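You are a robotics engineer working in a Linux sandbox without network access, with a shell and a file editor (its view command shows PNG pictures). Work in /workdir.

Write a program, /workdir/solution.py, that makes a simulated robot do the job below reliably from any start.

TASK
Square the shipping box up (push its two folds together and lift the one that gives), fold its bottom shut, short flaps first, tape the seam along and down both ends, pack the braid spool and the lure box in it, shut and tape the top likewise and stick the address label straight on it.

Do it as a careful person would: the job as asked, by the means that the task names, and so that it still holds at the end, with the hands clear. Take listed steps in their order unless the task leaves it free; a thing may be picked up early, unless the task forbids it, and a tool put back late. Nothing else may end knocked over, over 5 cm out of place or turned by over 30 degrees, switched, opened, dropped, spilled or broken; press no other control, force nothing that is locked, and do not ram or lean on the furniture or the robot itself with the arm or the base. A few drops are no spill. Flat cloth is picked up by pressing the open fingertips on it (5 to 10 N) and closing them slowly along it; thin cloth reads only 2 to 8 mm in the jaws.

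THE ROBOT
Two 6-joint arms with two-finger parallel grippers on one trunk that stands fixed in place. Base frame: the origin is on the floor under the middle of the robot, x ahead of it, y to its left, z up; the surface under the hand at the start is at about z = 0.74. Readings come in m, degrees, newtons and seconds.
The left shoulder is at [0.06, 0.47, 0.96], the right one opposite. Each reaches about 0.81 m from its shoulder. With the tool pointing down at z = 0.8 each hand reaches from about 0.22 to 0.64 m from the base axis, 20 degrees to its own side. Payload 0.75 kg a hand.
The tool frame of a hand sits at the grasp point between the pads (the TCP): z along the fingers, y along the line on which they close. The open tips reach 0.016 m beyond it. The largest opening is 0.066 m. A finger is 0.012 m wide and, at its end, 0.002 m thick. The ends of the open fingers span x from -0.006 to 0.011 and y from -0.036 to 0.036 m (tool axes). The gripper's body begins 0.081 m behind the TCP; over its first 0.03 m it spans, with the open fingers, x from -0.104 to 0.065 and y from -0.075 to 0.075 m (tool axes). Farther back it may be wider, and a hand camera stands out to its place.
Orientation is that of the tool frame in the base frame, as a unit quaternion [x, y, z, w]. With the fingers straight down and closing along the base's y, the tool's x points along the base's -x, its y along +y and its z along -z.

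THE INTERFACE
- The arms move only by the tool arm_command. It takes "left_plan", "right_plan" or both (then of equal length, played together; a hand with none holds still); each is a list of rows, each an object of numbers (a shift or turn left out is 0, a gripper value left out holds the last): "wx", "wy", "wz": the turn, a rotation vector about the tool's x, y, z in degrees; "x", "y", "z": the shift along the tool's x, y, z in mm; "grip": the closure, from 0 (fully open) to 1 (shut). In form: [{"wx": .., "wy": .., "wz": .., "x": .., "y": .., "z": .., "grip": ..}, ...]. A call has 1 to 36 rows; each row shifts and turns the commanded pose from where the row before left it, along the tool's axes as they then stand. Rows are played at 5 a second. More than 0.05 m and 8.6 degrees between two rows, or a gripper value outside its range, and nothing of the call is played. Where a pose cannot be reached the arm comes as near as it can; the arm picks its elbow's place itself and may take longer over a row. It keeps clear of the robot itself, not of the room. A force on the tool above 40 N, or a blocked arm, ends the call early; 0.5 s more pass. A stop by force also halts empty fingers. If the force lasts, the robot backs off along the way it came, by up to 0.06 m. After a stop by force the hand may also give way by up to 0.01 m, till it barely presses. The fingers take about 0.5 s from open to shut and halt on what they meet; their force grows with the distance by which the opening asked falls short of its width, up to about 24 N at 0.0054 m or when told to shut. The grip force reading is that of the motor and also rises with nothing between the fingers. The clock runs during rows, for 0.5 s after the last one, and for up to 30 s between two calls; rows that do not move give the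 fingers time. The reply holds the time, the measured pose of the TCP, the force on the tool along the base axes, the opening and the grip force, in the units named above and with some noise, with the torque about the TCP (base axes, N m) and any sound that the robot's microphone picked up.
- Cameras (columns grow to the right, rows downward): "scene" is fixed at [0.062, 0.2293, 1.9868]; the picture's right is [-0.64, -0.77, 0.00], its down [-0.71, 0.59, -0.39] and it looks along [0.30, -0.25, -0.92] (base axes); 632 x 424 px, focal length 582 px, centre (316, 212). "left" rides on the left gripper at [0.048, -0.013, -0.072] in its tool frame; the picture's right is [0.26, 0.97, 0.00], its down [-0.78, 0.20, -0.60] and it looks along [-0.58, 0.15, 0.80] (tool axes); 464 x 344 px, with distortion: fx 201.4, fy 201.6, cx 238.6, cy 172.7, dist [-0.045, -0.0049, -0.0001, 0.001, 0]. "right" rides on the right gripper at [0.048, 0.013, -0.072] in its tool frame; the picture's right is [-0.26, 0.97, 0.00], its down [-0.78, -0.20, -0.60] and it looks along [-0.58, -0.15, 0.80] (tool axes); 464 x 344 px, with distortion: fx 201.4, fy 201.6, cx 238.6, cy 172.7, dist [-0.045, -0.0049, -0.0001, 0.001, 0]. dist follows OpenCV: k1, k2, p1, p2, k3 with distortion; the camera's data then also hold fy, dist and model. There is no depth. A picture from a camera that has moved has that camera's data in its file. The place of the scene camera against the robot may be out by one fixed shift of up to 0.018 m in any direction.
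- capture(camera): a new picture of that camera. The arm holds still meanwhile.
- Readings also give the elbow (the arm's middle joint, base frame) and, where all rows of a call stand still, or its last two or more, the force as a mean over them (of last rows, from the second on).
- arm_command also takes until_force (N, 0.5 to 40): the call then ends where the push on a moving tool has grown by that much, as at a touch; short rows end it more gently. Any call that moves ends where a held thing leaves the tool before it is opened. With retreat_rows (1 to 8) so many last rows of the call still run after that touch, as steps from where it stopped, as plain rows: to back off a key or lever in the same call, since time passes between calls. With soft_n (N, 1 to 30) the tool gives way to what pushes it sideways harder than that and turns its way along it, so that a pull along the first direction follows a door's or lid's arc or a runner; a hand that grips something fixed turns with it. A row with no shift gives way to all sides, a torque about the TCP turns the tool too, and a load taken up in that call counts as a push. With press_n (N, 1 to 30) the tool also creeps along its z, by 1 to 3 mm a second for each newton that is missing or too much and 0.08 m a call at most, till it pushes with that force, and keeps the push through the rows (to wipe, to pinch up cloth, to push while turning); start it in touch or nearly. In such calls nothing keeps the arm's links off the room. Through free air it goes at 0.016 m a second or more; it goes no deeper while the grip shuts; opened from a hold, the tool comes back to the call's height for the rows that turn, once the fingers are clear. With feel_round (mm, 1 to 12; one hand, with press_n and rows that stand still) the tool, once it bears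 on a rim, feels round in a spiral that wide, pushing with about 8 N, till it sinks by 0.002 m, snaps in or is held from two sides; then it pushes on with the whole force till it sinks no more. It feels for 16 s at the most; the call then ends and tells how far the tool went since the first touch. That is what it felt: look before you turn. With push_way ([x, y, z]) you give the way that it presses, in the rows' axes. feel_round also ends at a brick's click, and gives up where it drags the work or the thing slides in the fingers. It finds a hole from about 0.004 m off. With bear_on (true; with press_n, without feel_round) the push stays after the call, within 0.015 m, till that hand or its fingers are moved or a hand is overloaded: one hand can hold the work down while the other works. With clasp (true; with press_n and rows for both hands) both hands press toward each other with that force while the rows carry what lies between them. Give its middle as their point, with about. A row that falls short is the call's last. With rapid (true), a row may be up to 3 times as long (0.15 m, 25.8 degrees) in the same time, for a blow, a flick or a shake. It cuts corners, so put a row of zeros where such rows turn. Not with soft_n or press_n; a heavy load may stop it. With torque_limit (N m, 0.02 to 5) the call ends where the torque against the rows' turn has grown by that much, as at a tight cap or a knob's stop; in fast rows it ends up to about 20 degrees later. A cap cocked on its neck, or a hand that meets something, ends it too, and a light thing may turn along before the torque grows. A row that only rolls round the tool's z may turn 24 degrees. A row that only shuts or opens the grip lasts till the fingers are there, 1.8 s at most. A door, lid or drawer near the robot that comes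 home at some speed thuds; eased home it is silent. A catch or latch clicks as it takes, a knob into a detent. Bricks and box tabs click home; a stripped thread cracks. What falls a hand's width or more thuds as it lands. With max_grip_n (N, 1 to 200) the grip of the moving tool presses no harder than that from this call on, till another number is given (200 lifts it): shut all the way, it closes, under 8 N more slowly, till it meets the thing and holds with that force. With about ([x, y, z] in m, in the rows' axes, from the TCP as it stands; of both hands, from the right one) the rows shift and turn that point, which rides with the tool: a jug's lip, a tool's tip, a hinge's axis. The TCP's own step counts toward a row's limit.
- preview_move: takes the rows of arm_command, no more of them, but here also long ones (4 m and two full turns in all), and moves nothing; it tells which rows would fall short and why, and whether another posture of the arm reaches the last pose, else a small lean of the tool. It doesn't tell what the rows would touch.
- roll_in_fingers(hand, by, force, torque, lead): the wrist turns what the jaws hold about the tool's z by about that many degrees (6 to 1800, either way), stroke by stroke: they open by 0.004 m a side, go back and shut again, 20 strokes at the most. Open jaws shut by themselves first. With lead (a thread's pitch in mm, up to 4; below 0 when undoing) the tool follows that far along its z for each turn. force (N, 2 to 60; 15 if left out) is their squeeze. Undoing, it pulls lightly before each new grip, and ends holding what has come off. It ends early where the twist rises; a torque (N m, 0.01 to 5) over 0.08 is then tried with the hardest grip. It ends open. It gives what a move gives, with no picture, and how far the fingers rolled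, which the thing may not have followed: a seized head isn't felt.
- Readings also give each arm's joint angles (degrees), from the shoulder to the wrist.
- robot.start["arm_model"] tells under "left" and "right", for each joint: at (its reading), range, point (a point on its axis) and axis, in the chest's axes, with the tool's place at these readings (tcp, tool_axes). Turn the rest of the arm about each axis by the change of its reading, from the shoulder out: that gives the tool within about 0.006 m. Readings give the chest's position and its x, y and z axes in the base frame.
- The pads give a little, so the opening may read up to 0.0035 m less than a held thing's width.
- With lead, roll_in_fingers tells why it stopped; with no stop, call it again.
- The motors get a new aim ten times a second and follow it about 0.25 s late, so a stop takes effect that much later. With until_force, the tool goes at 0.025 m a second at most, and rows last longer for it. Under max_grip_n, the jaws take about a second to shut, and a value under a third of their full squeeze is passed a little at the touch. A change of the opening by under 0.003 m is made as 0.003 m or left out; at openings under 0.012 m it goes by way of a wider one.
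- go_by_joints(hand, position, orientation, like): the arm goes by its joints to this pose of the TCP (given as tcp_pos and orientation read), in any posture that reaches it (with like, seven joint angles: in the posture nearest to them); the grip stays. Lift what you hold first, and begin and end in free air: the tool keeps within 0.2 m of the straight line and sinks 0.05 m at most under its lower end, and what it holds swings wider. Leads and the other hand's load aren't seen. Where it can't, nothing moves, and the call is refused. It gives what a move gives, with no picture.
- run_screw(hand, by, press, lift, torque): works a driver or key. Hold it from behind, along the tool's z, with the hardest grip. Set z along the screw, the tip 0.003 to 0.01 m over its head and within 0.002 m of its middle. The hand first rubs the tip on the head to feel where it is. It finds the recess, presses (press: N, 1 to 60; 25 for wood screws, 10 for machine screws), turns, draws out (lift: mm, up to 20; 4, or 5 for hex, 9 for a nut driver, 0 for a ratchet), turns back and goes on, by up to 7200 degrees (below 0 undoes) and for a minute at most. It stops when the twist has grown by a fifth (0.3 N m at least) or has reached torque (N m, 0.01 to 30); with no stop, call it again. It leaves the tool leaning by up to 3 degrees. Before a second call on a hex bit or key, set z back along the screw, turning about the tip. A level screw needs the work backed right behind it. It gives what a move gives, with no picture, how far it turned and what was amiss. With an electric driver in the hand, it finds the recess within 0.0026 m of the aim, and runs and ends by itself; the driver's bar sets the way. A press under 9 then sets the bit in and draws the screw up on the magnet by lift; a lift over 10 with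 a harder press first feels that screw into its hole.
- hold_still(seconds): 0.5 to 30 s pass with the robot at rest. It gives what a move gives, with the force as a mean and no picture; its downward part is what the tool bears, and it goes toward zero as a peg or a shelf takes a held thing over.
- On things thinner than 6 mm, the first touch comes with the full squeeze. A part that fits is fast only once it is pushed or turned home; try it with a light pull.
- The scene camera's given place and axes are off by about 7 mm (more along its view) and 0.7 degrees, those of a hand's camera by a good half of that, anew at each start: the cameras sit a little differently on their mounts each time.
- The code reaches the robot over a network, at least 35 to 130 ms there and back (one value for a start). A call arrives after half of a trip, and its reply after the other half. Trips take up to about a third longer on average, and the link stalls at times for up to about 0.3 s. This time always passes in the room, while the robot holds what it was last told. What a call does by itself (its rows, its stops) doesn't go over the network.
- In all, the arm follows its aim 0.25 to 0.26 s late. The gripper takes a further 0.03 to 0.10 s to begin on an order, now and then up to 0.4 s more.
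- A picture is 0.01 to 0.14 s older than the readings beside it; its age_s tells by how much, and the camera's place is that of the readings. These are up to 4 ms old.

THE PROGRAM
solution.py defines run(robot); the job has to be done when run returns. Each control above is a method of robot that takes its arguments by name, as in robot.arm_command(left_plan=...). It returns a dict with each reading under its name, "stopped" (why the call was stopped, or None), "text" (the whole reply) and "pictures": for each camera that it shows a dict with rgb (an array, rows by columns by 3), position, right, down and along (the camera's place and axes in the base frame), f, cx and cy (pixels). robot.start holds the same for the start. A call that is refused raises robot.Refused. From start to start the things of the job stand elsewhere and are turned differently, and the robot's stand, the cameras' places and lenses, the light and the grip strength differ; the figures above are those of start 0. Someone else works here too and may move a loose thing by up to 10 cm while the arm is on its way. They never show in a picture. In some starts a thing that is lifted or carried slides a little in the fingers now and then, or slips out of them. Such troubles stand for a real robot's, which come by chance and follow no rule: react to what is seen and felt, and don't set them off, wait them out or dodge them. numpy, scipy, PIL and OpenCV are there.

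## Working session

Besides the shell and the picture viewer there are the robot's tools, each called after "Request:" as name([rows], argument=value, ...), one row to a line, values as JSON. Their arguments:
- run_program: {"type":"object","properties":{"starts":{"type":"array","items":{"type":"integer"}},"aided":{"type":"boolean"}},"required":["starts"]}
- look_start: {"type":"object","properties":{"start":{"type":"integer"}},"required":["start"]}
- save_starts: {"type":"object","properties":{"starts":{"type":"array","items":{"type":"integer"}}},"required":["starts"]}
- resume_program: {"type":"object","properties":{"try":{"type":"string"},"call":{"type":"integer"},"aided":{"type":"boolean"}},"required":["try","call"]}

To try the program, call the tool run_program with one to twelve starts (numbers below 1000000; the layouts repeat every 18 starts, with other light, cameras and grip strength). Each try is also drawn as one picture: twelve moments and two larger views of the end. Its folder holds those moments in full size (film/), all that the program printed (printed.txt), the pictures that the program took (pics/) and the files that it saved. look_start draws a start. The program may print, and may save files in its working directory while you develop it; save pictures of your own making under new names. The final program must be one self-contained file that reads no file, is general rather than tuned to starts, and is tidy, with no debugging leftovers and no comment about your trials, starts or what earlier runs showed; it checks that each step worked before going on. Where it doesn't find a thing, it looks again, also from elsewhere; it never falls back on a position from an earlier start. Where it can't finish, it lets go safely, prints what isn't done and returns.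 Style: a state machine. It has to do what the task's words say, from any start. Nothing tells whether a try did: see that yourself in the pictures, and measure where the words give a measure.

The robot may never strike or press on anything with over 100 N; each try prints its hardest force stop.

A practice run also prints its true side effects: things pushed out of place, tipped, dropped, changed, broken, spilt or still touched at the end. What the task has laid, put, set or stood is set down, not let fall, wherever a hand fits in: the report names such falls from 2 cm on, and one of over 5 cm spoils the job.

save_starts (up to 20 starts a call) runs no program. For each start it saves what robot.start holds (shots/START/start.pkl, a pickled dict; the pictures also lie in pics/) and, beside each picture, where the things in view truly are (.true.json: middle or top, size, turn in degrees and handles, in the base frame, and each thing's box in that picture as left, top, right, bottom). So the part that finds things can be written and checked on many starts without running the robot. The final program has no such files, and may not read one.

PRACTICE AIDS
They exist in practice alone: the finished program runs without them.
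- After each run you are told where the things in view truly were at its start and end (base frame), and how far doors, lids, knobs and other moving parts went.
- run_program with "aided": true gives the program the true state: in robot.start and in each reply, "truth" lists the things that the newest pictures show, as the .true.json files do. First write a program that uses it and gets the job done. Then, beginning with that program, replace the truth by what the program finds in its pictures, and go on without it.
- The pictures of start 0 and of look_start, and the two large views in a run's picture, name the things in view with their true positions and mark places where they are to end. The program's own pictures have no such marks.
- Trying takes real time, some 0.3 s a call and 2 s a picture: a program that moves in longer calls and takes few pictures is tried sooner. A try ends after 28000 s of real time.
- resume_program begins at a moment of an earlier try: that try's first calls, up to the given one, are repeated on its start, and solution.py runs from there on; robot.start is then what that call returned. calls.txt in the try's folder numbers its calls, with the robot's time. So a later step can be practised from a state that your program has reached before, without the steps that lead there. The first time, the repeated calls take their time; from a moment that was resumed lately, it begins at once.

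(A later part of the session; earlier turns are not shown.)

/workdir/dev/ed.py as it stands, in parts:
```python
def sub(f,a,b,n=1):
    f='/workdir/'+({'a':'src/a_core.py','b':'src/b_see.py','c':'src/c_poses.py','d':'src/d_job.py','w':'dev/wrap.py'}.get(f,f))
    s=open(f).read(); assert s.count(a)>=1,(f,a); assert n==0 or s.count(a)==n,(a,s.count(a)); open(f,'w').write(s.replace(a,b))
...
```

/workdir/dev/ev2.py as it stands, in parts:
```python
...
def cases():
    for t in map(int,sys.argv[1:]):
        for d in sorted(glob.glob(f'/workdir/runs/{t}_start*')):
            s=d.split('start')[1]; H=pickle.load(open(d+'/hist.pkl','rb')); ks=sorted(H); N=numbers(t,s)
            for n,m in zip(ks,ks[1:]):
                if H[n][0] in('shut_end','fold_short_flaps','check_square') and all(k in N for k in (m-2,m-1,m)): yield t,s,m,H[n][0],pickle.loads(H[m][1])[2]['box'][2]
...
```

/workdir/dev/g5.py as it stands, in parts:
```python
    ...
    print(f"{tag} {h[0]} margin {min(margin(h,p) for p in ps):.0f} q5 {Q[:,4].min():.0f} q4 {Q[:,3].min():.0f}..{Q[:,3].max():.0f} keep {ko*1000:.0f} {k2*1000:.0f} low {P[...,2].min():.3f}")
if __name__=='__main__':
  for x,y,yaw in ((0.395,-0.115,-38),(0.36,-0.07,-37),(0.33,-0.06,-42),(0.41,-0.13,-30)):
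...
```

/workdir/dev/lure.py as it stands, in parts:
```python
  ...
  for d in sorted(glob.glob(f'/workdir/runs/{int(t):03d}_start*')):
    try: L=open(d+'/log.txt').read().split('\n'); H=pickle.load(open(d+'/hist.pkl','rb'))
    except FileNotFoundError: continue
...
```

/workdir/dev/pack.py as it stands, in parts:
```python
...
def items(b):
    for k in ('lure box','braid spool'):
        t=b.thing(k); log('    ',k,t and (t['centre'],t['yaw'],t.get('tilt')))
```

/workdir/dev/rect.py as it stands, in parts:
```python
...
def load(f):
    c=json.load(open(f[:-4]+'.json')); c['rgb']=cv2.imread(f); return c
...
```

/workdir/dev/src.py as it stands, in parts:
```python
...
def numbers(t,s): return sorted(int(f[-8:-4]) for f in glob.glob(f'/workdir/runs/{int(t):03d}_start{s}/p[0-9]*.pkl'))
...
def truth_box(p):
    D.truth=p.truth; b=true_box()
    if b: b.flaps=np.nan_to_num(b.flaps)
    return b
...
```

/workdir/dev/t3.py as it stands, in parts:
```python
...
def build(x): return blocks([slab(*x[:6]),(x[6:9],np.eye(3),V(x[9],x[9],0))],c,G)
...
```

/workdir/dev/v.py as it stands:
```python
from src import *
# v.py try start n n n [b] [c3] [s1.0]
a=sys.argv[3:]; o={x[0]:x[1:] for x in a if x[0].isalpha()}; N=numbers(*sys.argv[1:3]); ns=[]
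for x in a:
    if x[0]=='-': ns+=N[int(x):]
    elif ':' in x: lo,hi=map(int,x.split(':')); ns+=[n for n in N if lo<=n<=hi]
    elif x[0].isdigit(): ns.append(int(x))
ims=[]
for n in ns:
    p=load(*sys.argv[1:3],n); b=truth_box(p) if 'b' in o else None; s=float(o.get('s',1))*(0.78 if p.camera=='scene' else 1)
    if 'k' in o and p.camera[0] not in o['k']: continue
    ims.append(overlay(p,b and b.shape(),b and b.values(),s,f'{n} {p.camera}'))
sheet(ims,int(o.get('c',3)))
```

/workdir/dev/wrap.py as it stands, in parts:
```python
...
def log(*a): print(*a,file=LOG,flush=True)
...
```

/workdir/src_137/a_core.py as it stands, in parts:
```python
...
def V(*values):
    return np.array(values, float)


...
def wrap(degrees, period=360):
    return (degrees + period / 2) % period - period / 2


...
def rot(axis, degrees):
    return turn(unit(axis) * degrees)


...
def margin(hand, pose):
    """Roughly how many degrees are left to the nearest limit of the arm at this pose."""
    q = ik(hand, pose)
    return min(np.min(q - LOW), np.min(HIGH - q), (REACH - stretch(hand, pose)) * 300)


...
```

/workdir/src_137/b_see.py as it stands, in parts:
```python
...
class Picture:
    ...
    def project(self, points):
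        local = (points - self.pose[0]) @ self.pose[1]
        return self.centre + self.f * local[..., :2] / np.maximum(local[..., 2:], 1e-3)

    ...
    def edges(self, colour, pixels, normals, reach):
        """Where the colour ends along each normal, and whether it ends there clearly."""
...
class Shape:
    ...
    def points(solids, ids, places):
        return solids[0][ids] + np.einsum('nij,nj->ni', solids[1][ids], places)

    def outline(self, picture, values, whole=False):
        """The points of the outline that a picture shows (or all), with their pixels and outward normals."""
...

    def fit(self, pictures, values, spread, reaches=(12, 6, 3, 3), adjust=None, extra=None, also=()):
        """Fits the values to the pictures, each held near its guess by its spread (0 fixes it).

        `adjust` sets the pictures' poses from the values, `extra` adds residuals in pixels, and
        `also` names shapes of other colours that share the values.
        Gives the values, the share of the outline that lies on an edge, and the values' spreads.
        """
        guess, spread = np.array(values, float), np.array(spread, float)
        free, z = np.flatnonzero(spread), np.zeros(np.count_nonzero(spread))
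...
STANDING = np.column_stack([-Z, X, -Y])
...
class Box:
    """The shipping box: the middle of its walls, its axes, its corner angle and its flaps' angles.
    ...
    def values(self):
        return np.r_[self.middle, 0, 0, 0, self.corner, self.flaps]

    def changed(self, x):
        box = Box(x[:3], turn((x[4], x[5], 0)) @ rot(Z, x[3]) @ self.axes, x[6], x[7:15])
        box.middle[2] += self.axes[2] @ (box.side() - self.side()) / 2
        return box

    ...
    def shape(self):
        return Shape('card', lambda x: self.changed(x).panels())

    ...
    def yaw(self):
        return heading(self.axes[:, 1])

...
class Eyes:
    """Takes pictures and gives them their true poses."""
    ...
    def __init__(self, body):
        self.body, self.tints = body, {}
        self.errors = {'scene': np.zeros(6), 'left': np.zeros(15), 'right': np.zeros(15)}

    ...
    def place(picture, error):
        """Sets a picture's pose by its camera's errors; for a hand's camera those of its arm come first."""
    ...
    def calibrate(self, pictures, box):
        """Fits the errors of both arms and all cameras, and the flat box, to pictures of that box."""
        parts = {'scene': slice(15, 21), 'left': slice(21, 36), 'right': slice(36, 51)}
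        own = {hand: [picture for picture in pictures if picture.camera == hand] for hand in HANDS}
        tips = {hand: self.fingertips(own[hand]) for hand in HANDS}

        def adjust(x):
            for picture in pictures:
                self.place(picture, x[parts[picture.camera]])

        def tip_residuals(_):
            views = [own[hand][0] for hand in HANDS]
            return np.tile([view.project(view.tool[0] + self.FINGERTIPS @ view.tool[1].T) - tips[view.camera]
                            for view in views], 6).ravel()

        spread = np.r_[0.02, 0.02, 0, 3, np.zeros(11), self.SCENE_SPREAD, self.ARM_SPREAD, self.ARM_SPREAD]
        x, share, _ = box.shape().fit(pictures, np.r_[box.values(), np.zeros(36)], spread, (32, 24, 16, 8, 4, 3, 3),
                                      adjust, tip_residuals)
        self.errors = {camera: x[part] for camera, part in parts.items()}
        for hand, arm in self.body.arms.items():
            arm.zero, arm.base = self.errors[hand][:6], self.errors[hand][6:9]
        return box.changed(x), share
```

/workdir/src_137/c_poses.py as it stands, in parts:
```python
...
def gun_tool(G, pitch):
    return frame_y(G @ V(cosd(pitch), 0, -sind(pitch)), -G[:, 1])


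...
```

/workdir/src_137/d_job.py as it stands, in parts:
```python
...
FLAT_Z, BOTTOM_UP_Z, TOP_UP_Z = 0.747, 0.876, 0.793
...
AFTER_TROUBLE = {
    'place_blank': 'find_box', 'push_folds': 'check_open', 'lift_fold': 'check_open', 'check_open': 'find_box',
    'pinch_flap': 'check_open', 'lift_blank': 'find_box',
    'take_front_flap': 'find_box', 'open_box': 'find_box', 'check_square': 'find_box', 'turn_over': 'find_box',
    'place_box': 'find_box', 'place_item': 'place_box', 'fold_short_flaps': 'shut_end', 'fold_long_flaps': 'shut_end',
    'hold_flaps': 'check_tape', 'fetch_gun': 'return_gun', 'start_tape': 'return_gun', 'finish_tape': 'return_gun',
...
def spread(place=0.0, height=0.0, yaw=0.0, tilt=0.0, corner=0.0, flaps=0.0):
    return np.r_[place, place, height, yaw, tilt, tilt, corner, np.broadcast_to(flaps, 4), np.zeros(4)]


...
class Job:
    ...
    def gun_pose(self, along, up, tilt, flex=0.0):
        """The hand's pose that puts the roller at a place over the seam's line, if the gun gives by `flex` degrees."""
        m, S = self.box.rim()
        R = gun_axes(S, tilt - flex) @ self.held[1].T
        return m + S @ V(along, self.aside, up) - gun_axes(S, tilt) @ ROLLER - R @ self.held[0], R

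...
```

```bash
cd /workdir; C=170 dev/R 137 228 260 297 | sed -E 's/ \[[-0-9? ]*\]//'; sed -n 110,258p src/c_poses.py
```

```text
#260 |r 404 -575 917 e 2 2 0 w22.0 GUN -73 14 46 psi -58 de -21
#261 |r 403 -575 917 e 0 2 0 w21.6 GUN -73 14 46 psi -57 de -21
#262 |r 393 -540 1066 e 0 1 -4 w21.6 Q 216 -230 -114 tilt -8 off 23
== start_tape end 0
#263 |r 546 -203 1159 e 1 1 3 w21.6 Q 78 113 -9 tilt -22 off 19
      roller 181 11 34 held 8 2 -1 40 aside 0
#266 |r 579 -230 1101 e 2 -1 4 w21.6 Q 83 98 -51 tilt -30 off 16 || 380 -102 876 y-35 c88
      roller 183 12 -21 held 2 2 11 41 aside 0
#269 |r 580 -248 1061 e 4 -5 0 w21.6 Q 80 80 -82 tilt -34 off 16
#270 |l 397 -100 946 e 15 4 18
#271 |r 562 -237 1061 e 4 -6 -2 w25.6 Q 91 82 -105 tilt -26 off 16
#272 |r 556 -228 1067 e 1 -4 -5 w26.2 Q 93 81 -109 tilt -22 off 15
#273 |r 553 -224 1070 e -3 0 -2 w27.2 Q 94 80 -109 tilt -21 off 14
#274 |r 552 -221 1070 e -5 2 -2 w27.6 Q 96 82 -108 tilt -21 off 15 || 378 -100 876 y-33 c88
#275 |r 550 -217 1070 e -7 5 -2 w27.8 Q 96 82 -106 tilt -21 off 17 || 376 -97 876 y-31 c88
#276 |r 549 -216 1070 e -8 6 -1 w28.0 Q 98 82 -106 tilt -20 off 17 || 376 -96 876 y-31 c88
#277 |r 538 -206 1088 e -6 7 -10 w28.4 Q 106 86 -97 tilt -15 off 17 || 375 -96 876 y-31 c88
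#278 |r 517 -190 1120 e -7 9 -6 w28.4 Q 113 95 -72 tilt -8 off 19
      roller 60 37 19 held 0 1 12 32 aside 4
#281 |l 393 -102 946 e 11 2 18 || 370 -91 876 y-27 c88
#282 |r 488 -180 1130 e 12 -11 -1 w25.4 Q 117 57 -75 tilt -2 off 14 || 370 -92 876 y-27 c88
#283 |r 483 -182 1134 e 13 -14 -8 w25.4 Q 118 51 -73 tilt -1 off 14
#284 |r 469 -174 1134 e 18 -24 -3 w26.4 Q 124 51 -73 tilt 3 off 13 || 370 -91 876 y-27 c88
      roller 136 18 5 held 1 1 11 24 aside 9
#287 |r 479 -168 1137 e 11 -13 2 w26.6 Q 120 44 -73 tilt 1 off 10 || 370 -92 876 y-27 c88
#288 |r 477 -169 1137 e 14 -14 -4 w26.4 Q 122 44 -74 tilt 2 off 11
#289 |r 468 -169 1136 e 16 -21 -2 w26.8 Q 126 47 -73 tilt 4 off 12
      roller 138 15 7 held 3 0 9 18 aside 7
#292 |r 470 -159 1143 e 11 -13 4 w27.0 Q 119 38 -70 tilt 4 off 8
#293 |r 467 -162 1142 e 14 -16 2 w27.0 Q 119 40 -69 tilt 4 off 10
#294 |r 466 -163 1142 e 14 -17 0 w27.0 Q 121 42 -69 tilt 4 off 10
      roller 130 19 15 held 0 0 8 12 aside 6
   TROUBLE in start_tape
== recover end 0
#297 |l 374 -86 1068 e 1 -1 -2 |r 332 -238 1283 e 3 4 -8 w21.6 Q -7 -89 90 tilt -23 off 4 LIMr 0 || 339 -74 876 y-49 c90
    return at(m + out * (0.12 - inward) + Z * z, R)


def short_sweep(rim, end):
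    """Shut fingers fold a short flap in, and on down into the box so that it stays level."""
    path = []
    for fold in range(-25, 126, 6):
        radius = 0.058 - max(fold, 0) * 0.00002
        path.append(short_push(rim, end, radius * sind(fold) - 0.004 * max(0, cosd(fold)),
                               radius * cosd(fold) - 0.002, 19 + 6 * max(0, 1 - fold / 90)))
    deeper = [short_push(rim, end, 0.034, -0.052, 10), short_push(rim, end, 0.014, -0.06, 6)]
    return path + chain(path[-1], deeper, 0.005)


def long_push(rim, side, fold, z=0.0):
    """Shut fingers on the outside of a long flap: the left hand's on the front one (side 1)."""
    m, S = rim
    out = S[:, 1] * side
    if side > 0:
        R = lean(out, 26, lean(-S[:, 0], 28, frame_x(-Z, 0.6 * out - S[:, 0])))
    else:
        R = lean(out, 38 - 0.3 * min(0, fold) + 0.1 * max(fold, 0), lean(S[:, 0], 18, frame_x(-Z, out)))
    return at(m - 0.052 * S[:, 0] + out * (0.086 - 0.062 * sind(fold) + 0.004 * max(0, cosd(fold)))
              + Z * (0.003 + 0.062 * cosd(fold) + z), R)


def facing(toward, leaning):
    """Tool axes with the wrist and its camera leaning toward a level direction."""
    return lean(toward, leaning, frame_x(-Z, toward))


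def wrist_toward(point, toward, leaning):
    return at(point, facing(toward, leaning))


def straddle(rim, across, z):
    """The open left hand with a fingertip on each long flap."""
    m, S = rim
    return wrist_toward(m + S @ V(0.01, across, z), rot(Z, -28) @ -S[:, 0], 45)


def side_hold(rim, z):
    """The left hand on the front flap, clear of the seam."""
    m, S = rim
    return wrist_toward(m + S @ V(-0.03, 0.058, z), rot(Z, 18) @ S[:, 1], 42)


def clasp(hand, key, gap=0.0):
    """Open fingertips on a long wall. The key gives the point between the hands, the box's yaw, its turn
    about the line between the hands, and each hand's slant. Only tips that stand nearly square grip the card."""
    across = rot(Z, key[3]) @ Y
    out, roll, slant = (across, -12, key[5]) if hand == 'left' else (-across, 30, key[6])
    up = rot(across, key[4] + roll) @ Z
    point = key[:3] + out * (0.087 + gap) + (0.006 * out + 0.02 * Z * (hand == 'left')) * abs(sind(slant))
    return at(point, frame_x(-out * cosd(slant) - up * sind(slant), up))


def end_look(hand, rim):
    """A hand's camera looks at its end of the box."""
    m, S = rim
    if hand == 'left':
        return look(hand, m + S @ V(-0.12, 0, -0.02), facing(S @ unit(V(-1, 0.3, 0)), 25), 0.24, 20)
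    return look(hand, m + S @ V(0.12, 0, -0.02), facing(S @ unit(V(1, -0.5, 0)), 22), 0.2, 25)


def nudge(rim, across, z):
    """The open left hand with both fingertips before the front wall."""
    m, S = rim
    return at(m + S @ V(0, across, z), lean(unit(V(-0.4, 1, 0)), 28, frame_x(-Z, S[:, 1])))


def label_pinch(point, along, pitch, slant):
    """The fingers above and below the label's end, which runs on `along` and downward by `pitch`."""
    return at(point, frame_y(along * cosd(pitch) - Z * sind(pitch), -Z) @ rot(Y, -slant))


def label_look(rim):
    m, S = rim
    return look('right', m + 0.03 * S[:, 1], facing(S @ unit(V(0.5, -1, 0)), 0), 0.24, 14)


def dab(point, S):
    return wrist_toward(point, S @ unit(V(0.5, -1, 0)), 12)


def item_grip(place, offset, turned, leaning, tilt, aside):
    """The left hand on an item, so far from its middle; it leans so much more than it must, and tilts to one side."""
    toward = rot(Z, turned) @ place[1][:, 0]
    point = place[0] - offset * toward + aside * np.cross(Z, toward) + 0.015 * Z
    return at(point, rot(toward, tilt) @ facing(toward, 25 + leaning))


def roomiest(item, place, solids, enough):
    """The manner of gripping an item that has the most room, to the blocks and to the arm's limits."""
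    def room(manner):
        pose = item_grip(place, item.offset, *manner)
        free = 1000 * min(clearance(hand_points(pose) + up * Z, solids) for up in (0, 0.025, 0.05))
        limits = min(margin('left', pose), margin('left', shifted(pose, 0.15 * Z)))
        awry = 0.025 * (manner[1] ** 2 + manner[2] ** 2) + 400 * abs(manner[3])
        return min(free, 2 * limits, enough) + 0.1 * min(free, 25) + 0.05 * limits - awry
    play = (0.056 - item.width) / 2
    manners = itertools.product(range(0, 360, item.symmetry), (0, 7, 14), range(-21, 22, 7), {0, play, -play})
    return max(manners, key=room)


def way_out(bulk, place, grip, solids):
    """The level shift after which a gripped item and the hand rise past the blocks with room to spare."""
    middle, _, half = bulk
    rim = np.array([middle + half * (x, y, 1) for x in np.linspace(-1, 1, 7) for y in (-1, 1)])
    points = np.vstack([place[0] + rim @ place[1].T, hand_points(grip)])

    def room(by):
        free = min(clearance(points + by + up * Z, solids) for up in np.arange(0, 0.1, 0.02))
        return min(free, 0.015, margin('left', shifted(grip, by)) / 500) - 0.2 * np.linalg.norm(by)
    return max((rot(Z, angle) @ X * far for far in (0, 0.015, 0.03, 0.045) for angle in range(0, 360, 45)), key=room)


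def gun_axes(S, tilt):
    """The gun's axes over the seam, nose down, tilted so far toward the seam's near end."""
    return rot(S[:, 1], -tilt) @ np.column_stack([-Z, S[:, 0], -S[:, 1]])


def gun_tool(G, pitch):
    return frame_y(G @ V(cosd(pitch), 0, -sind(pitch)), -G[:, 1])


def gun_grip(gun, raised, tip=V(0.004, 0, -0.018)):
    """Upright fingers on the handle of the gun, which is raised so many degrees about its nose."""
    p, G = gun
    return at(p + G @ (NOSE + rot(Y, raised) @ (tip - NOSE)), gun_tool(G, 90))


def gun_by_end(gun, raised, turned=0.0):
    """Upright fingers on the handle's end, where the gun can swing through between them. They drag its nose."""
    p, R = gun_grip(gun, raised, V(-0.055, 0, 0))
    return within_reach('right', (p - 0.014 * Z - 0.04 * cosd(raised) * gun[1][:, 0], rot(Z, turned) @ R))


def gun_aloft(gun):
    """The hand with the gun, high up on the line from the shoulder to the gun's place."""
    out = unit((gun[0] - SHOULDER['right']) * V(1, 1, 0))
    return SHOULDER['right'] + 0.34 * out + 0.11 * Z, gun_tool(gun[1], 90)


def grippable(gun):
    """The gun's pose, turned a little where the wrist's last joint would not reach it."""
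    p, G = gun
    off = wrap(heading(G[:, 0]) - heading(p - SHOULDER['right']))
    return p, rot(Z, math.copysign(max(abs(off), 10), off + 2) - off) @ G
```

```bash
cd /workdir; C=170 dev/R 137 232 186 272 | sed -E 's/ \[[-0-9? ]*\]//' | awk 'NR<62'; grep -A2 -m1 'scene \[' runs/137_start232/log.txt
```

```text
#186 |l 404 -111 947 e 7 -1 19 || 392 -111 876 y-36 c88
#187 |r 307 -150 988 e 3 1 2 w0.0 || 392 -112 876 y-36 c88
#188 |r 299 -516 1084 e -1 4 4
== check_flaps end 0
      seen 394 -114 876 y-39 c86
== fetch_gun end 0
#190 |r 500 -468 1035 e 0 2 5
      thing 490 -441 769 4
#193 |r 494 -439 863 e 0 1 6
      thing 480 -443 769 3
#195 |r 486 -439 822 e 1 3 5
#196 |r 485 -443 818 e 0 -1 1
#197 |r 485 -440 818 e 1 2 1
#198 |r 484 -441 768 e 0 1 1
#199 |r 484 -441 766 e 0 1 -1 w24.6 GUN -8 -2 -3 psi 90 de -11
      GAS right -2/0.63 -17/0.13 50/0.08 True
#201 |r 567 -420 917 e -2 1 0 w22.1 Q 435 -69 -149 tilt 30 off 29
#202 |r 568 -420 917 e -2 1 0 w22.0 Q 434 -69 -150 tilt 29 off 29
#203 |r 397 -444 1069 e -2 4 -1 w22.0 Q 310 -190 2 tilt 29 off 29
== start_tape end 0
#204 |r 550 -233 1156 e -2 -5 0 w21.9 Q 151 -9 38 tilt -4 off 2
#205 |r 552 -228 1159 e 0 1 4 w21.9 Q 161 -3 40 tilt -0 off 3
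      roller 157 12 36 held 10 0 1 40 aside 0
#208 |r 580 -255 1103 e 0 -1 3 w21.9 Q 168 -15 -8 tilt -10 off 1 || 392 -111 876 y-36 c88
      roller 164 1 -12 held 10 0 1 40 aside 0
#211 |r 586 -259 1061 e 0 -1 3 w21.9 Q 158 -16 -43 tilt -16 off 1 || 393 -112 876 y-36 c88
#212 |l 401 -113 947 e 4 -2 19
#213 |r 567 -241 1057 e -2 4 -5 w23.8 Q 137 -17 -51 tilt -14 off -1 || 392 -112 876 y-36 c88
#214 |r 563 -236 1064 e -2 3 -6 w23.8 Q 136 -16 -45 tilt -12 off -1
#215 |r 561 -233 1070 e -4 6 -1 w24.6 Q 137 -13 -41 tilt -11 off -1
#216 |r 561 -231 1073 e -4 8 3 w25.2 Q 138 -13 -39 tilt -11 off -1
#217 |r 559 -230 1073 e -5 10 3 w26.3 Q 136 -18 -39 tilt -10 off -3
#218 |r 556 -229 1073 e -7 12 2 w27.8 Q 137 -23 -40 tilt -10 off -4
#219 |r 545 -220 1091 e -6 10 -6 w27.9 Q 135 -25 -26 tilt -6 off -5
#220 |r 527 -203 1121 e -7 12 -3 w27.9 Q 136 -18 0 tilt 2 off -4
      roller 126 -8 -5 held 17 -2 -2 41 aside 0
#223 |r 521 -188 1139 e -4 12 -4 w22.0 Q 112 -5 16 tilt -2 off -1 || 391 -111 876 y-36 c88
      roller 110 3 12 held 16 -1 0 42 aside -3
#226 |l 397 -115 947 e 0 -4 19
#227 |r 506 -186 1146 e 3 3 -2 w22.0 Q 106 -10 21 tilt 1 off -1
#228 |r 502 -187 1140 e 3 -1 -3 w22.0 Q 104 -13 15 tilt 1 off -1
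#229 |r 482 -168 1139 e 1 -1 -1 w22.0 Q 74 -15 15 tilt 1 off -2
      roller 70 -9 18 held 14 1 -7 44 aside 1
== finish_tape end 0
#232 |l 391 -103 975 e 1 1 -4 || 391 -111 876 y-36 c88
#233 |l 410 -37 971 e 1 2 2
#234 |l 408 -40 947 e -1 -1 16 || 389 -114 876 y-36 c88
      seen 404 -110 876 y-32 c86
#236 |r 449 -116 1136 e 0 -1 2 w22.0 Q 53 -21 18 tilt 11 off -12 || 389 -114 876 y-36 c88
      roller 36 -22 14 held 14 -1 -8 51 aside 1
#238 |r 503 -150 1141 e 2 -1 6 w21.9 Q 82 7 19 tilt 1 off -5 || 389 -115 876 y-36 c88
#239 |r 500 -152 1137 e 4 -2 5 w21.9 Q 82 2 16 tilt 1 off -5 || 389 -115 876 y-36 c88 <rip>
#240 |r 444 -120 1140 e 0 -2 1 w21.9 Q 50 1 15 tilt 10 off -3 || 389 -115 876 y-36 c88 <rip>
#241 |r 390 -82 1138 e 1 -2 0 w21.9 Q 10 3 15 tilt 18 off -2 <rip>
      roller -5 4 13 held 14 -1 -8 49 aside 2
#243 |r 342 -46 1132 e 3 0 -1 w22.3 Q -25 1 15 tilt 26 off -3 <rip, rip>
#244 |r 288 -14 1126 e 1 0 0 w22.4 Q -65 1 16 tilt 33 off -1 <rip>
      roller -79 3 13 held 14 -1 -8 49 aside 1
#246 |r 230 22 1105 e 1 1 -2 w22.6 Q -97 -1 16 tilt 45 off -0 <rip, rip>
#247 |r 196 46 1082 e -1 0 -1 w22.6 Q -111 -2 15 tilt 56 off -0
#248 |r 173 61 1056 e 2 0 4 w22.8 Q -117 2 16 tilt 66 off 1
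    scene [-0.   0.  -0.4 -0.   0.1 -0.2]
    left [ 0.1 -0.3  0.3 -1.  -2.  -0.4 -1.8  2.2 -1.4  0.5  2.3 -5.   0.3  0.2  0.2]
    right [-0.9 -0.  -0.2  2.8  0.4  2.1  2.  -1.7  1.  -7.3 -0.4  1.8 -0.3  0.1  0.1]
```

```bash
cd /workdir; cat > /tmp/cams.py <<'E'
import glob,json,pickle,numpy as np
C={}
for d in glob.glob('/workdir/runs/*_start*')+glob.glob('/workdir/shots/*'):
    s=int(d.split('start')[1] if 'start' in d else d.split('/')[-1])
    if s in C: continue
    f=sorted(glob.glob(d+'/pics/*scene.json'))
    if f: j=json.load(open(f[0])); C[s]=j.get('position') or j
for s in sorted(C):
    p=C[s]
    if p[2]<1.6 or abs(p[1])>0.4: print(s,np.round(p,2),end='; ')
P=np.array(list(C.values())); print('\n',len(C),P.min(0),P.max(0))
E
python3 /tmp/cams.py; cd dev; python3 v.py 137 232 4 44 189 235 286:290 c3
```

```text
8 [ 0.15 -0.72  1.4 ]; 14 [ 0.04 -0.4   2.  ]; 17 [0.09 0.89 1.49]; 42 [ 0.16 -0.71  1.49]; 53 [ 0.19 -0.86  1.77]; 61 [ 0.21 -0.54  1.57]; 79 [ 0.14 -0.72  1.34]; 201 [ 0.08 -0.45  1.99]; 219 [ 0.02 -0.42  1.98]; 220 [-0.09  0.43  1.36]; 232 [ 0.27 -0.7   1.43]; 235 [ 0.1  -0.63  1.37]; 
 105 [-0.0936 -0.8561  1.3447] [0.3122 0.8919 2.0849]Traceback (most recent call last):
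  File "/workdir/dev/v.py", line 10, in <module>
    p=load(*sys.argv[1:3],n); b=truth_box(p) if 'b' in o else None; s=float(o.get('s',1))*(0.78 if p.camera=='scene' else 1)
  File "/workdir/dev/src.py", line 18, in load
    d=glob.glob(f'/workdir/runs/{int(t):03d}_start{s}')[0]; cam,rgb,f,c,pose,tool,screens,truth=pickle.load(open(f'{d}/p{int(n):04d}.pkl','rb'))
                                                                                                            ~~~~^^^^^^^^^^^^^^^^^^^^^^^^^^^^^^^
FileNotFoundError: [Errno 2] No such file or directory: '/workdir/runs/137_start232/p0044.pkl'
```

View /tmp/a.png

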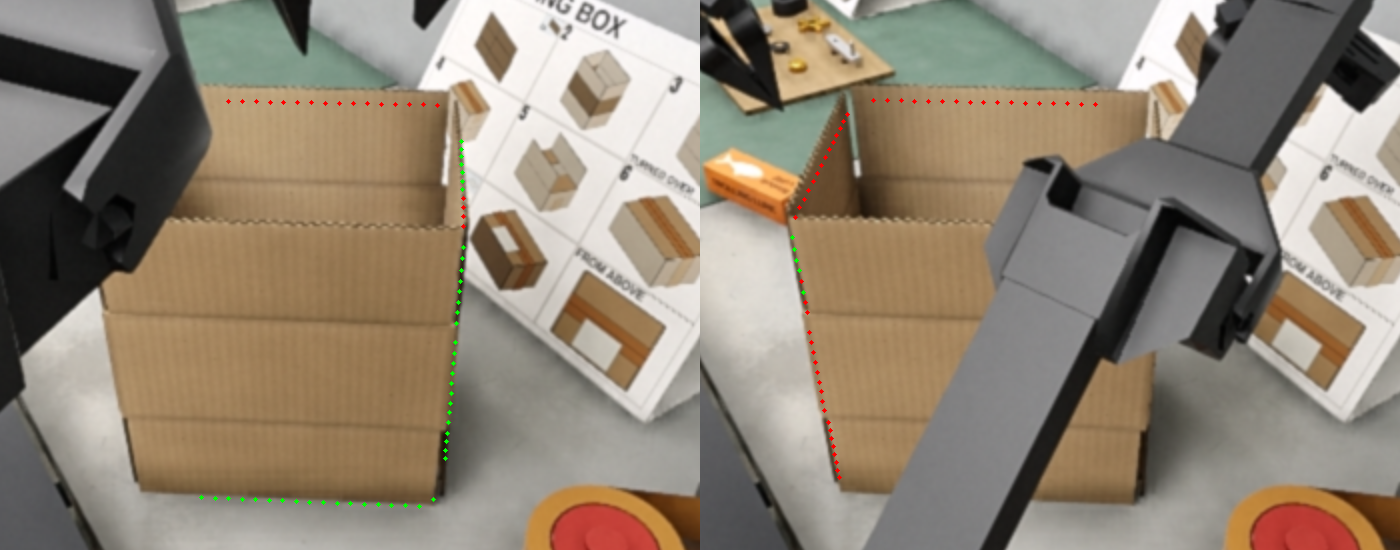

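```bash
cd /workdir/dev; python3 v.py 137 232 4 139:145 189 235 286:290 ks c3
```

```text
(no output)
```

View /tmp/a.png

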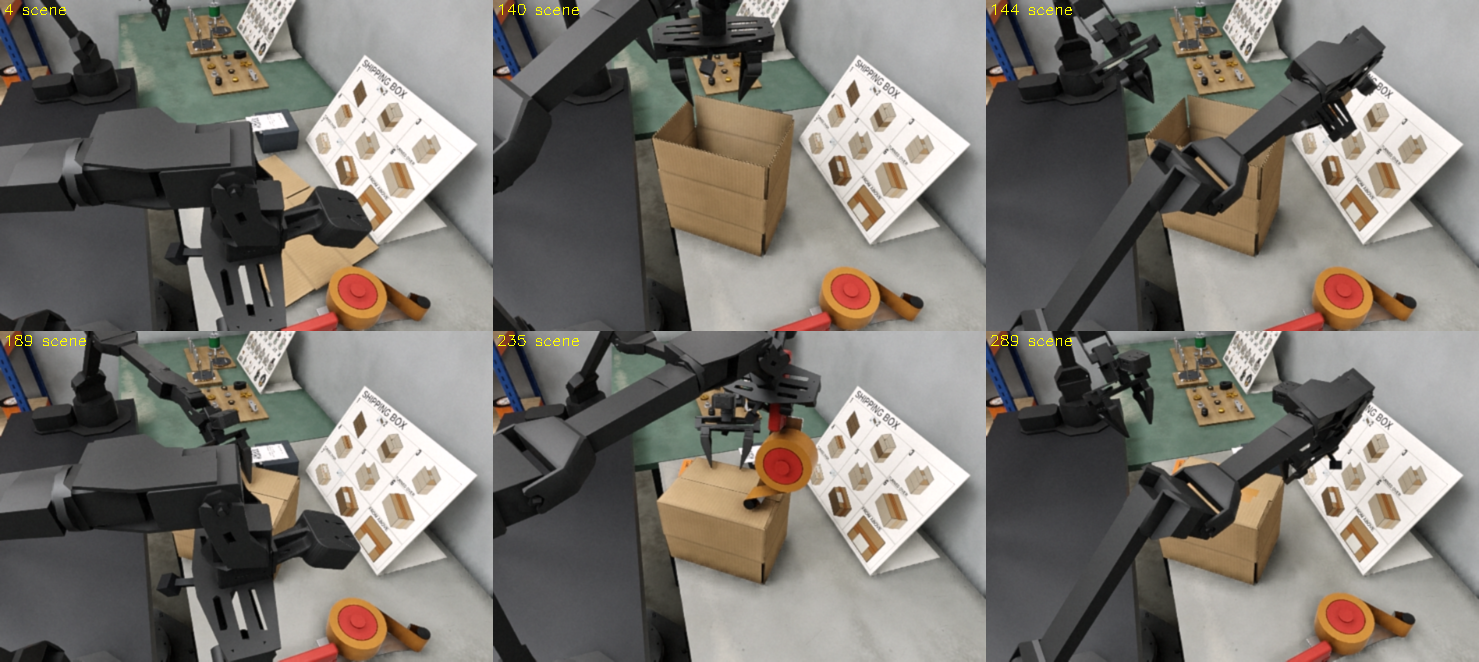

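```bash
cd /workdir; python3 - <<'E'
import re
p='src/b_see.py'; s=open(p).read()
s=s.replace("""        self.body, self.tints = body, {}
""","""        self.body, self.tints, self.landmarks = body, {}, None
""")
s=s.replace("""            arm.zero, arm.base = self.errors[hand][:6], self.errors[hand][6:9]
        return box.changed(x), share
""","""            arm.zero, arm.base = self.errors[hand][:6], self.errors[hand][6:9]
        self.landmarks = box.shape().landmarks(pictures[-1], x)
        return box.changed(x), share

    def recalibrate(self, pictures, box, spread):
        \"\"\"Fits the scene camera's errors anew, to the standing box as well as to what it showed of the flat one.\"\"\"
        scene, (points, pixels, normals) = pictures[0], self.landmarks
        x, _, _ = box.shape().fit(pictures, np.r_[box.values(), self.errors['scene']], np.r_[spread, self.SCENE_SPREAD],
                                  (20, 12, 6, 3, 3), lambda x: self.place(scene, x[15:]),
                                  lambda _: ((scene.project(points) - pixels) * normals).sum(1))
        self.errors['scene'] = x[15:]
        return box.changed(x)
""")
s=s.replace("""    def fit(self, pictures, values, spread, reaches=(12, 6, 3, 3), adjust=None""","""    def landmarks(self, picture, values):
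        \"\"\"The points of the outline that lie on an edge in a picture, with that edge's pixels and normals.\"\"\"
        ids, places, pixels, normals = self.outline(picture, values)
        found, clear = picture.edges(self.colour, pixels, normals, 3)
        return self.points(self.build(values), ids, places)[clear], found[clear], normals[clear]

    def fit(self, pictures, values, spread, reaches=(12, 6, 3, 3), adjust=None""")
open(p,'w').write(s)
E
cat > dev/recal.py <<'E'
from src import *
from multiprocessing import Pool
import re
def one(d):
    t,s=d.split('/')[-1].split('_start')
    try: L=open(d+'/log.txt').read().split('\n'); H=pickle.load(open(d+'/hist.pkl','rb'))
    except Exception: return
    N=numbers(t,s); S=sorted((n,k) for n,(k,_) in H.items())
    def box_at(n):
        b=pickle.loads(H[n][1])[2]['box'][2]; return Box(b['middle'],b['axes'],b['corner'],b['flaps'])
    try:
        n1=next(n for n,k in S if k=='place_blank'); n2=next(n for n,k in S if k=='fold_short_flaps')
        flat=load(t,s,max(n for n in N if n<=n1)); pics=[load(t,s,n) for n in (n2-2,n2-1,n2)]
    except Exception: return
    if not flat.truth or flat.camera!='scene' or pics[0].camera!='scene': return
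    b1,b2=box_at(n1),box_at(n2); eyes=Eyes(None); eyes.landmarks=b1.shape().landmarks(flat,b1.values())
    old=pics[0].pose; pics[0].given=old
    b3=eyes.recalibrate(pics,b2,spread(0.015,yaw=5,corner=4,flaps=(6,2,6,2))); new=pics[0].pose
    shift=(b3.middle-truth_box(pics[0]).middle)[:2]; E={}
    for i,(n,k) in enumerate(S[:-1]):
        if k in('fold_short_flaps','check_flaps','finish_tape','turn_over'):
            m=next((m for m in N if n<m<=S[i+1][0]),None)
            if m is None: continue
            p=load(t,s,m); tb=truth_box(p)
            if p.camera!='scene' or not tb: continue
            b=box_at(n); r=[]
            for pose in old,new:
                p.pose=pose; p.maps={}
                x,share,_=b.shape().fit([p],b.values(),spread(0.008 if k=='finish_tape' else 0.01,yaw=3),(20,12,6,3,3)); c=b.changed(x) if share>=0.35 else b
                r+=[np.linalg.norm((c.middle-tb.middle)[:2]-shift)*1000,abs(wrap(c.yaw()-tb.yaw(),180)),share]
            E.setdefault(k,[]).append(r)
    return f'{t}_{s}',old[0],len(eyes.landmarks[0]),eyes.errors['scene'],E
if __name__=='__main__':
    ds=[d for t in sys.argv[1:] for d in sorted(glob.glob(f'/workdir/runs/{t}_start*'))]
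    R=[r for r in Pool(4).map(one,ds) if r]; A=[]
    for name,p,nl,e,E in R:
        a=np.vstack(list(E.values())); A.append(a)
        if a[:,[0,3]].max()>7.5: print(name,p.round(2),nl,(e*V(1e3,1e3,1e3,1,1,1)).round(1),' '.join(f'{k[:6]} {np.max(v,0)[0]:.0f}>{np.max(v,0)[3]:.0f}' for k,v in E.items()))
    A=np.vstack(A); print(len(R),len(A)); print(np.percentile(A,[10,50,90,99],axis=0).round(2))
E
cd dev; nproc; time python3 recal.py 111 115 120 125 137
```

```text
2
111_38 [ 0.1  -0.18  2.04] 86 [-7.8 -7.1 -1.9  0.3 -0.3  0.1] fold_s 36>36 check_ 2>2 finish 4>3 turn_o 3>1
111_42 [ 0.16 -0.71  1.48] 29 [ 12.4   2.4 -14.4   0.2   0.6   0.4] fold_s 29>32 check_ 6>6 finish 3>2 turn_o 15>1
111_49 [ 0.29 -0.01  1.7 ] 75 [-14.   -6.9   3.3   0.6  -0.7   0.2] fold_s 37>37 check_ 5>3 finish 6>3 turn_o 5>2
111_50 [ 0.   -0.03  2.02] 121 [-14.7  -3.8  -2.5   0.2  -0.6   0.1] fold_s 36>36 check_ 3>3 finish 3>2 turn_o 2>2
111_52 [ 0.24 -0.33  1.67] 45 [-6.8  0.6  0.2  0.  -0.4 -0.2] fold_s 38>38 check_ 2>2 finish 3>2 turn_o 2>2
111_53 [ 0.19 -0.85  1.77] 26 [-3.6  1.5  1.7 -0.1  0.  -0.3] fold_s 34>34 check_ 5>5 finish 5>5 turn_o 2>3
111_54 [ 0.19 -0.08  1.69] 59 [-10.1  -1.6  -1.5  -0.   -0.7  -0. ] fold_s 32>32 check_ 4>2 finish 3>1 turn_o 3>1
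111_58 [ 0.05 -0.06  2.03] 91 [-11.9 -13.3   2.5   0.6  -0.4   0.3] fold_s 34>34 check_ 4>3 finish 5>2 turn_o 4>1
111_61 [ 0.22 -0.54  1.55] 56 [-6.5  2.3 -2.1 -0.  -0.3 -0.2] fold_s 9>9
111_66 [0.25 0.15 1.65] 95 [ 0.8 -9.2 10.   0.6  0.3  0.2] fold_s 4>0 check_ 8>4 finish 7>3
120_60 [ 0.18 -0.24  1.72] 36 [-19.9  -4.4   5.2   0.4  -0.9  -0.1] fold_s 8>3 check_ 5>1 finish 8>4 turn_o 6>2
120_68 [ 0.21 -0.08  1.71] 66 [-31.  -10.8   4.9   0.7  -1.6   0.4] fold_s 4>2 check_ 109>109 finish 7>3
125_86 [ 0.23 -0.16  1.7 ] 120 [-29.1 -10.1   2.7   0.4  -1.5   0.8] fold_s 9>2 check_ 7>1 finish 9>2 turn_o 7>0
125_93 [ 0.21 -0.29  1.68] 68 [-9.2  2.5 -3.3  0.1 -0.6  0.2] fold_s 5>5 check_ 3>4 finish 5>8 turn_o 4>3
137_232 [ 0.27 -0.7   1.43] 14 [-1.7 -4.4  4.4  0.   0.7  0.1] fold_s 10>2 check_ 7>7 finish 13>5 turn_o 9>0
137_235 [ 0.09 -0.62  1.38] 22 [  4.    8.4 -21.4   0.   -0.4   0.1] fold_s 28>3
54 407
[[ 1.1   0.08  0.58  0.7   0.08  0.64]
 [ 2.59  0.46  0.87  1.73  0.43  0.89]
 [ 7.32  1.66  0.98  3.48  1.28  0.99]
 [35.76 34.74  1.   35.76 34.74  1.  ]]
real	0m40.363s
user	1m14.776s
sys	0m0.771s
```

```bash
cd /workdir/dev; sed -n 120,214p ../src/a_core.py; cat > /tmp/reach.py <<'E'
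import sys; sys.path.insert(0,'/workdir/dev')
from src import *
j=object.__new__(Job); j.aside=0.003; j.held=V(0.011,0,-0.003),gun_tool(np.eye(3),42).T
for z in (BOTTOM_UP_Z,TOP_UP_Z):
  for yaw in (-50,-43,-35,-27,-20):
    o=f'{z} {yaw}: '
    for dx,dy in ((0,0),(-.02,0),(-.04,0),(.02,0),(.04,0),(0,.03),(0,-.03)):
        j.box=Box((0.39+dx,-0.115+dy,z),rot(Z,yaw)@STANDING)
        o+=f"({dx*1000:.0f},{dy*1000:.0f}) {min(margin('right',j.gun_pose(-0.139,u,68)) for u in (-0.016,-0.053)):.0f}/{min(margin('right',j.gun_pose(*a)) for a in ((0.165,-0.015,-10),(0.155,-0.05,-15),(0.16,0.035,0))):.0f}  "
    print(o)
E
python3 /tmp/reach.py
```

```text
# -------------------------------------------------------------------------------- kinematics

SHOULDER = {'left': V(0.06, 0.47, 0.96), 'right': V(0.06, -0.47, 0.96)}
READING_SIGN = {'left': V(-1, 1, 1, -1, 1, -1), 'right': np.ones(6)}
UPPER_ARM, FOREARM, HAND, ELBOW_KINK, REACH = 0.3059, 0.300, 0.1998, 11.31, 0.598
LOW, HIGH = V(-175, -104, 2, -175, -105, -175), V(175, 70, 178, 175, 126, 175)


def fk(hand, q):
    """The TCP, the tool's axes, the elbow and the wrist at the joint angles q."""
    waist = turn(Z * q[0])
    elbow = SHOULDER[hand] + waist @ turn(Y * (q[1] + ELBOW_KINK)) @ Z * UPPER_ARM
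    fore = waist @ turn(Y * (q[1] + q[2]))
    wrist = elbow + fore @ Z * FOREARM
    R = fore @ turn(Z * q[3]) @ turn(Y * q[4]) @ turn(Z * q[5])
    return wrist + R @ Z * HAND, R, elbow, wrist


def stretch(hand, pose):
    return np.linalg.norm(pose[0] - HAND * pose[1][:, 2] - SHOULDER[hand])


def within_reach(hand, pose):
    """The pose, drawn level toward the shoulder till the arm reaches it."""
    inward = unit((SHOULDER[hand] - pose[0] + HAND * pose[1][:, 2]) * V(1, 1, 0))
    ways = [shifted(pose, by * inward) for by in np.arange(0, 0.15, 0.002)]
    return next((way for way in ways if stretch(hand, way) < REACH), ways[-1])


def ik(hand, pose, near=None):
    """The joint angles that come nearest to a pose; of the two wrists, the one like `near`."""
    w = pose[0] - HAND * pose[1][:, 2] - SHOULDER[hand]
    d = np.clip(np.linalg.norm(w), 0.06, UPPER_ARM + FOREARM - 0.001)
    bend = 180 - math.degrees(math.acos((UPPER_ARM ** 2 + FOREARM ** 2 - d * d) / (2 * UPPER_ARM * FOREARM)))
    raised = math.degrees(math.atan2(math.hypot(w[0], w[1]), w[2])
                          - math.acos((UPPER_ARM ** 2 + d * d - FOREARM ** 2) / (2 * UPPER_ARM * d)))
    M = (turn(Z * heading(w)) @ turn(Y * (raised + bend))).T @ pose[1]
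    roll, pitch = heading(M[:, 2]), math.degrees(math.acos(np.clip(M[2, 2], -1, 1)))
    twist = heading((-M[2, 0], M[2, 1]))
    arm = [heading(w), raised - ELBOW_KINK, bend + ELBOW_KINK]
    both = V(*arm, roll, pitch, twist), V(*arm, wrap(roll + 180), -pitch, wrap(twist + 180))
    return both[0] if near is None else min(both, key=lambda q: np.abs(q - near).sum())


def margin(hand, pose):
    """Roughly how many degrees are left to the nearest limit of the arm at this pose."""
    q = ik(hand, pose)
    return min(np.min(q - LOW), np.min(HIGH - q), (REACH - stretch(hand, pose)) * 300)


def jacobian(hand, q):
    p, R, elbow, wrist = fk(hand, q)
    waist = turn(Z * q[0])
    fore = waist @ turn(Y * (q[1] + q[2]))
    axes = np.array([Z, waist @ Y, waist @ Y, fore @ Z, fore @ turn(Z * q[3]) @ Y, R @ Z])
    points = np.array([SHOULDER[hand], SHOULDER[hand], elbow, wrist, wrist, wrist])
    return np.vstack([np.cross(axes, p - points).T, axes.T])


def slab(x0, x1, y0, y1, z0, z1):
    """A block as its middle, axes and half sizes."""
    return V(x0 + x1, y0 + y1, z0 + z1) / 2, np.eye(3), V(x1 - x0, y1 - y0, z1 - z0) / 2


def rod(a, b, radius):
    along = unit(b - a)
    return (a + b) / 2, frame_y(along, X if abs(along[0]) < 0.9 else Y), V(radius, radius, np.linalg.norm(b - a) / 2)


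def blocks(slabs, p=np.zeros(3), R=np.eye(3)):
    """Blocks given in the frame (p, R), as three arrays in the outer frame."""
    middles, axes, halves = (np.array(column) for column in zip(*slabs))
    return p + middles @ R.T, R @ axes, halves


def joined(*groups):
    return tuple(np.concatenate(column) for column in zip(*groups))


def finger_slabs(opening):
    slabs = [slab(-0.03, 0.03, -0.08, 0.08, -0.11, -0.078)]
    for side, (z0, z1, thick, wide) in itertools.product((1, -1), (
            (-0.01, 0.019, 0.009, 0.012), (-0.035, -0.01, 0.018, 0.02), (-0.08, -0.035, 0.04, 0.027))):
        slabs.append(slab(-wide, wide, *sorted((side * (opening / 2 - 0.003), side * (opening / 2 + thick))), z0, z1))
    return slabs


BODY_SLABS = [slab(0.03, 0.075, -0.035, 0.035, -0.11, -0.065), slab(-0.115, -0.03, -0.035, 0.035, -0.155, -0.1),
              slab(-0.045, 0.045, -0.045, 0.045, -0.23, -0.11)]
HAND_POINTS = np.array([(x, side * y, z) for side in (1, -1) for x, y, z in (
    (0, 0.036, 0.016), (0, 0.046, -0.012), (0, 0.056, -0.031), (0, 0.066, -0.05), (0, 0.075, -0.09),
    (0.065, 0.025, -0.065), (0.065, 0.025, -0.11), (-0.11, 0.025, -0.105), (-0.11, 0.025, -0.15), (0, 0.04, -0.2))])

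0.876 -50: (0,0) -10/24  (-20,0) -11/28  (-40,0) -11/32  (20,0) -10/19  (40,0) -10/15  (0,30) -19/21  (0,-30) -1/26  
0.876 -43: (0,0) 3/17  (-20,0) 2/22  (-40,0) 1/26  (20,0) 4/13  (40,0) 4/8  (0,30) -6/15  (0,-30) 12/19  
0.876 -35: (0,0) 19/10  (-20,0) 17/14  (-40,0) 16/19  (20,0) 20/5  (40,0) 21/0  (0,30) 10/7  (0,-30) 27/12  
0.876 -27: (0,0) 35/1  (-20,0) 34/6  (-40,0) 32/11  (20,0) 37/-5  (40,0) 38/-10  (0,30) 27/-2  (0,-30) 43/2  
0.876 -20: (0,0) 46/-8  (-20,0) 45/-3  (-40,0) 44/2  (20,0) 47/-13  (40,0) 48/-18  (0,30) 42/-10  (0,-30) 49/-6  
0.793 -50: (0,0) -7/39  (-20,0) -8/44  (-40,0) -9/48  (20,0) -7/34  (40,0) -7/29  (0,30) -16/36  (0,-30) 2/41  
0.793 -43: (0,0) 6/32  (-20,0) 5/37  (-40,0) 4/41  (20,0) 7/27  (40,0) 7/21  (0,30) -6/29  (0,-30) 15/33  
0.793 -35: (0,0) 20/21  (-20,0) 19/27  (-40,0) 18/32  (20,0) 21/16  (40,0) 21/10  (0,30) 13/19  (0,-30) 25/23  
0.793 -27: (0,0) 29/11  (-20,0) 28/16  (-40,0) 27/22  (20,0) 30/6  (40,0) 30/0  (0,30) 25/9  (0,-30) 33/13  
0.793 -20: (0,0) 36/2  (-20,0) 35/8  (-40,0) 34/13  (20,0) 37/-4  (40,0) 37/-9  (0,30) 32/-0  (0,-30) 39/4  
```

```bash
cd /workdir; for r in "403 413" "982 992" "1048 1056"; do F=1 C=170 dev/R 137 232 $r | sed -E 's/ \[[-0-9? ]*\]//; s/\|\|.*//; s/\(the readings.*//'; done; awk '/^#/{n=substr($1,2)+0} n>=1221' runs/137_start232/log.txt | grep -v ' cap ' | sed -E 's/ \[[-0-9? ]*\]//g; s/ F [-0-9]* [-0-9]* [-0-9]*//g' | cut -c1-150
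```

```text
      seen 393 -111 876 y-37 c86
== fetch_gun end 0
#404 |r 468 -379 1032 e -2 1 2 F -5 -2 -3 LIMr -4
      thing 492 -441 769 13
#407 |r 495 -440 860 e -1 0 3 F 1 1 2 LIMr -2 
      thing 499 -439 769 14
#409 |r 501 -440 819 e -2 -1 2 F -2 0 2 
#410 |r 504 -438 819 e 1 0 2 F -6 -1 2
#411 |r 503 -437 818 e 0 1 1 F -5 -0 2
#412 |r 518 -436 811 e 16 2 44 F 2 0 2
    !! stopped in row 4 (right hand): the force on the tool passed its limit at 45 N 
   TROUBLE in fetch_gun
== recover end 0
#413 |l 389 -83 1098 e 2 4 29 F 0 0 -4 |r 518 -437 967 e 2 0 6 F 0 -0 -4
      seen 397 -99 793 y-35 c90
== fetch_gun end 1
#983 |r 502 -472 1030 e 2 -2 0 F -7 -0 -3
      thing 503 -447 769 14
#986 |r 507 -447 858 e 0 -1 1 F -0 -0 2
      thing 510 -446 769 13
#988 |r 513 -446 817 e -1 -1 0 F -3 -0 2
#989 |r 515 -444 818 e 2 1 1 F -6 -2 0
#990 |r 512 -446 815 e -1 -1 -2 F 2 -1 2
#991 |r 528 -443 802 e 15 1 35 F 3 1 4
    !! stopped in row 4 (right hand): the force on the tool passed its limit at 40 N 
   TROUBLE in fetch_gun
== recover end 1
#992 |l 391 -76 1014 e 0 0 27 F -1 1 -4 |r 529 -444 959 e 3 0 7 F 0 0 -3
      seen 398 -100 793 y-35 c90
== fetch_gun end 1
#1049 |r 471 -380 1030 e 1 0 0 F -6 -2 -2 LIMr -4
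      thing 496 -441 769 14
#1052 |r 501 -441 858 e 1 -1 1 F 0 1 3 LIMr -2
      thing 502 -438 769 15
#1054 |r 506 -438 818 e 1 -1 1 F 1 -0 3
#1055 |r 519 -436 801 e 13 1 34 F -2 -1 4
    !! stopped in row 4 (right hand): the force on the tool passed its limit at 40 N 
   TROUBLE in fetch_gun
== recover end 1
#1056 |l 395 -75 1013 e 4 2 26 F 0 1 -4 |r 519 -435 958 e 2 2 7 F 1 1 -2
#1221 t2273 |l 382 -37 863 e 2 0 6 w11.8 g0 A 429 -66 850 y-118 t0
#1222 t2276 |l 351 -16 862 e 3 0 1 w12.8 g0 A 428 -66 846 y-118 t0
#1223 t2277 |l 324 1 917 e 1 0 -3 w13.2 g0
== press_label end 1 at call 1223 cpu 162
#1224 t2278 |r 455 -89 891 e 2 -3 -4 w0.0 g16
#1225 t2286 |l 447 345 1021 e 147 -75 -29 w66.0 g0 |r 408 -118 991 e 1 -2 -2 w65.9 g0
#1226 t2293 |l 297 421 1052 e -3 1 2 w66.0 g0 |r 408 -118 991 e 1 -2 -2 w65.9 g0
      fit card share 0.55
      fit card share 0.55
      seen 405 -101 793 yaw -32 up -1.00 c90 ERR 11 -1 1 [-0.  -0.   2.7] c-2
      fit white share 0.39
      thing 432 -66 846 -29
#1229 t2296 |r 432 -70 894 e 0 -1 2 w0.0 g15
#1230 t2299 |r 432 -72 872 e 1 -2 -2 w0.0 g15 A 429 -65 846 y-118 t0 || 395 -99 792 yaw -35 up -1.00 c92
#1231 t2302 |r 444 -50 871 e -1 -2 -2 w0.0 g16
#1232 t2305 |r 420 -91 870 e 0 -2 -4 w0.0 g16 A 431 -63 846 y-119 t0 || 396 -96 792 yaw -35 up -1.00 c92
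#1233 t2308 |r 468 -93 870 e 1 -2 -4 w0.0 g16 A 432 -62 846 y-119 t0 || 397 -96 792 yaw -35 up -1.00 c92
#1234 t2311 |r 480 -71 872 e 0 -1 -2 w0.0 g16
#1235 t2314 |r 456 -114 871 e 1 -3 -3 w0.0 g16 A 433 -61 846 y-118 t0 || 398 -95 792 yaw -35 up -1.00 c92
#1236 t2317 |r 395 -48 871 e -1 -1 -2 w0.0 g16 A 434 -60 845 y-119 t0 || 399 -94 792 yaw -35 up -1.00 c92
#1237 t2320 |r 410 -28 870 e 1 -1 -4 w0.0 g16 A 434 -59 845 y-119 t0 || 399 -93 792 yaw -36 up -1.00 c92
#1238 t2323 |r 384 -70 871 e 1 -2 -2 w0.0 g16 A 435 -58 845 y-120 t0 || 400 -92 792 yaw -36 up -1.00 c92
#1239 t2324 |r 385 -69 911 e 2 -2 -3 w0.0 g16
#1240 t2326 |l 297 421 1052 e -3 1 2 w66.0 g0 |r 407 -118 994 e 1 -2 0 w65.9 g0
      fit card share 0.52
      fit card share 0.52
      seen 411 -92 793 yaw -33 up -1.00 c90 ERR 11 -1 1 [-0.  -0.   2.9] c-2
      fit white share 0.40
      thing 439 -58 846 -30
== leave end 1 at call 1242 cpu 164
#1243 t2332 |l 297 421 1052 e -3 1 2 w66.0 g0 |r 299 -521 1080 e -1 -1 0 w65.9 g0 || 
```

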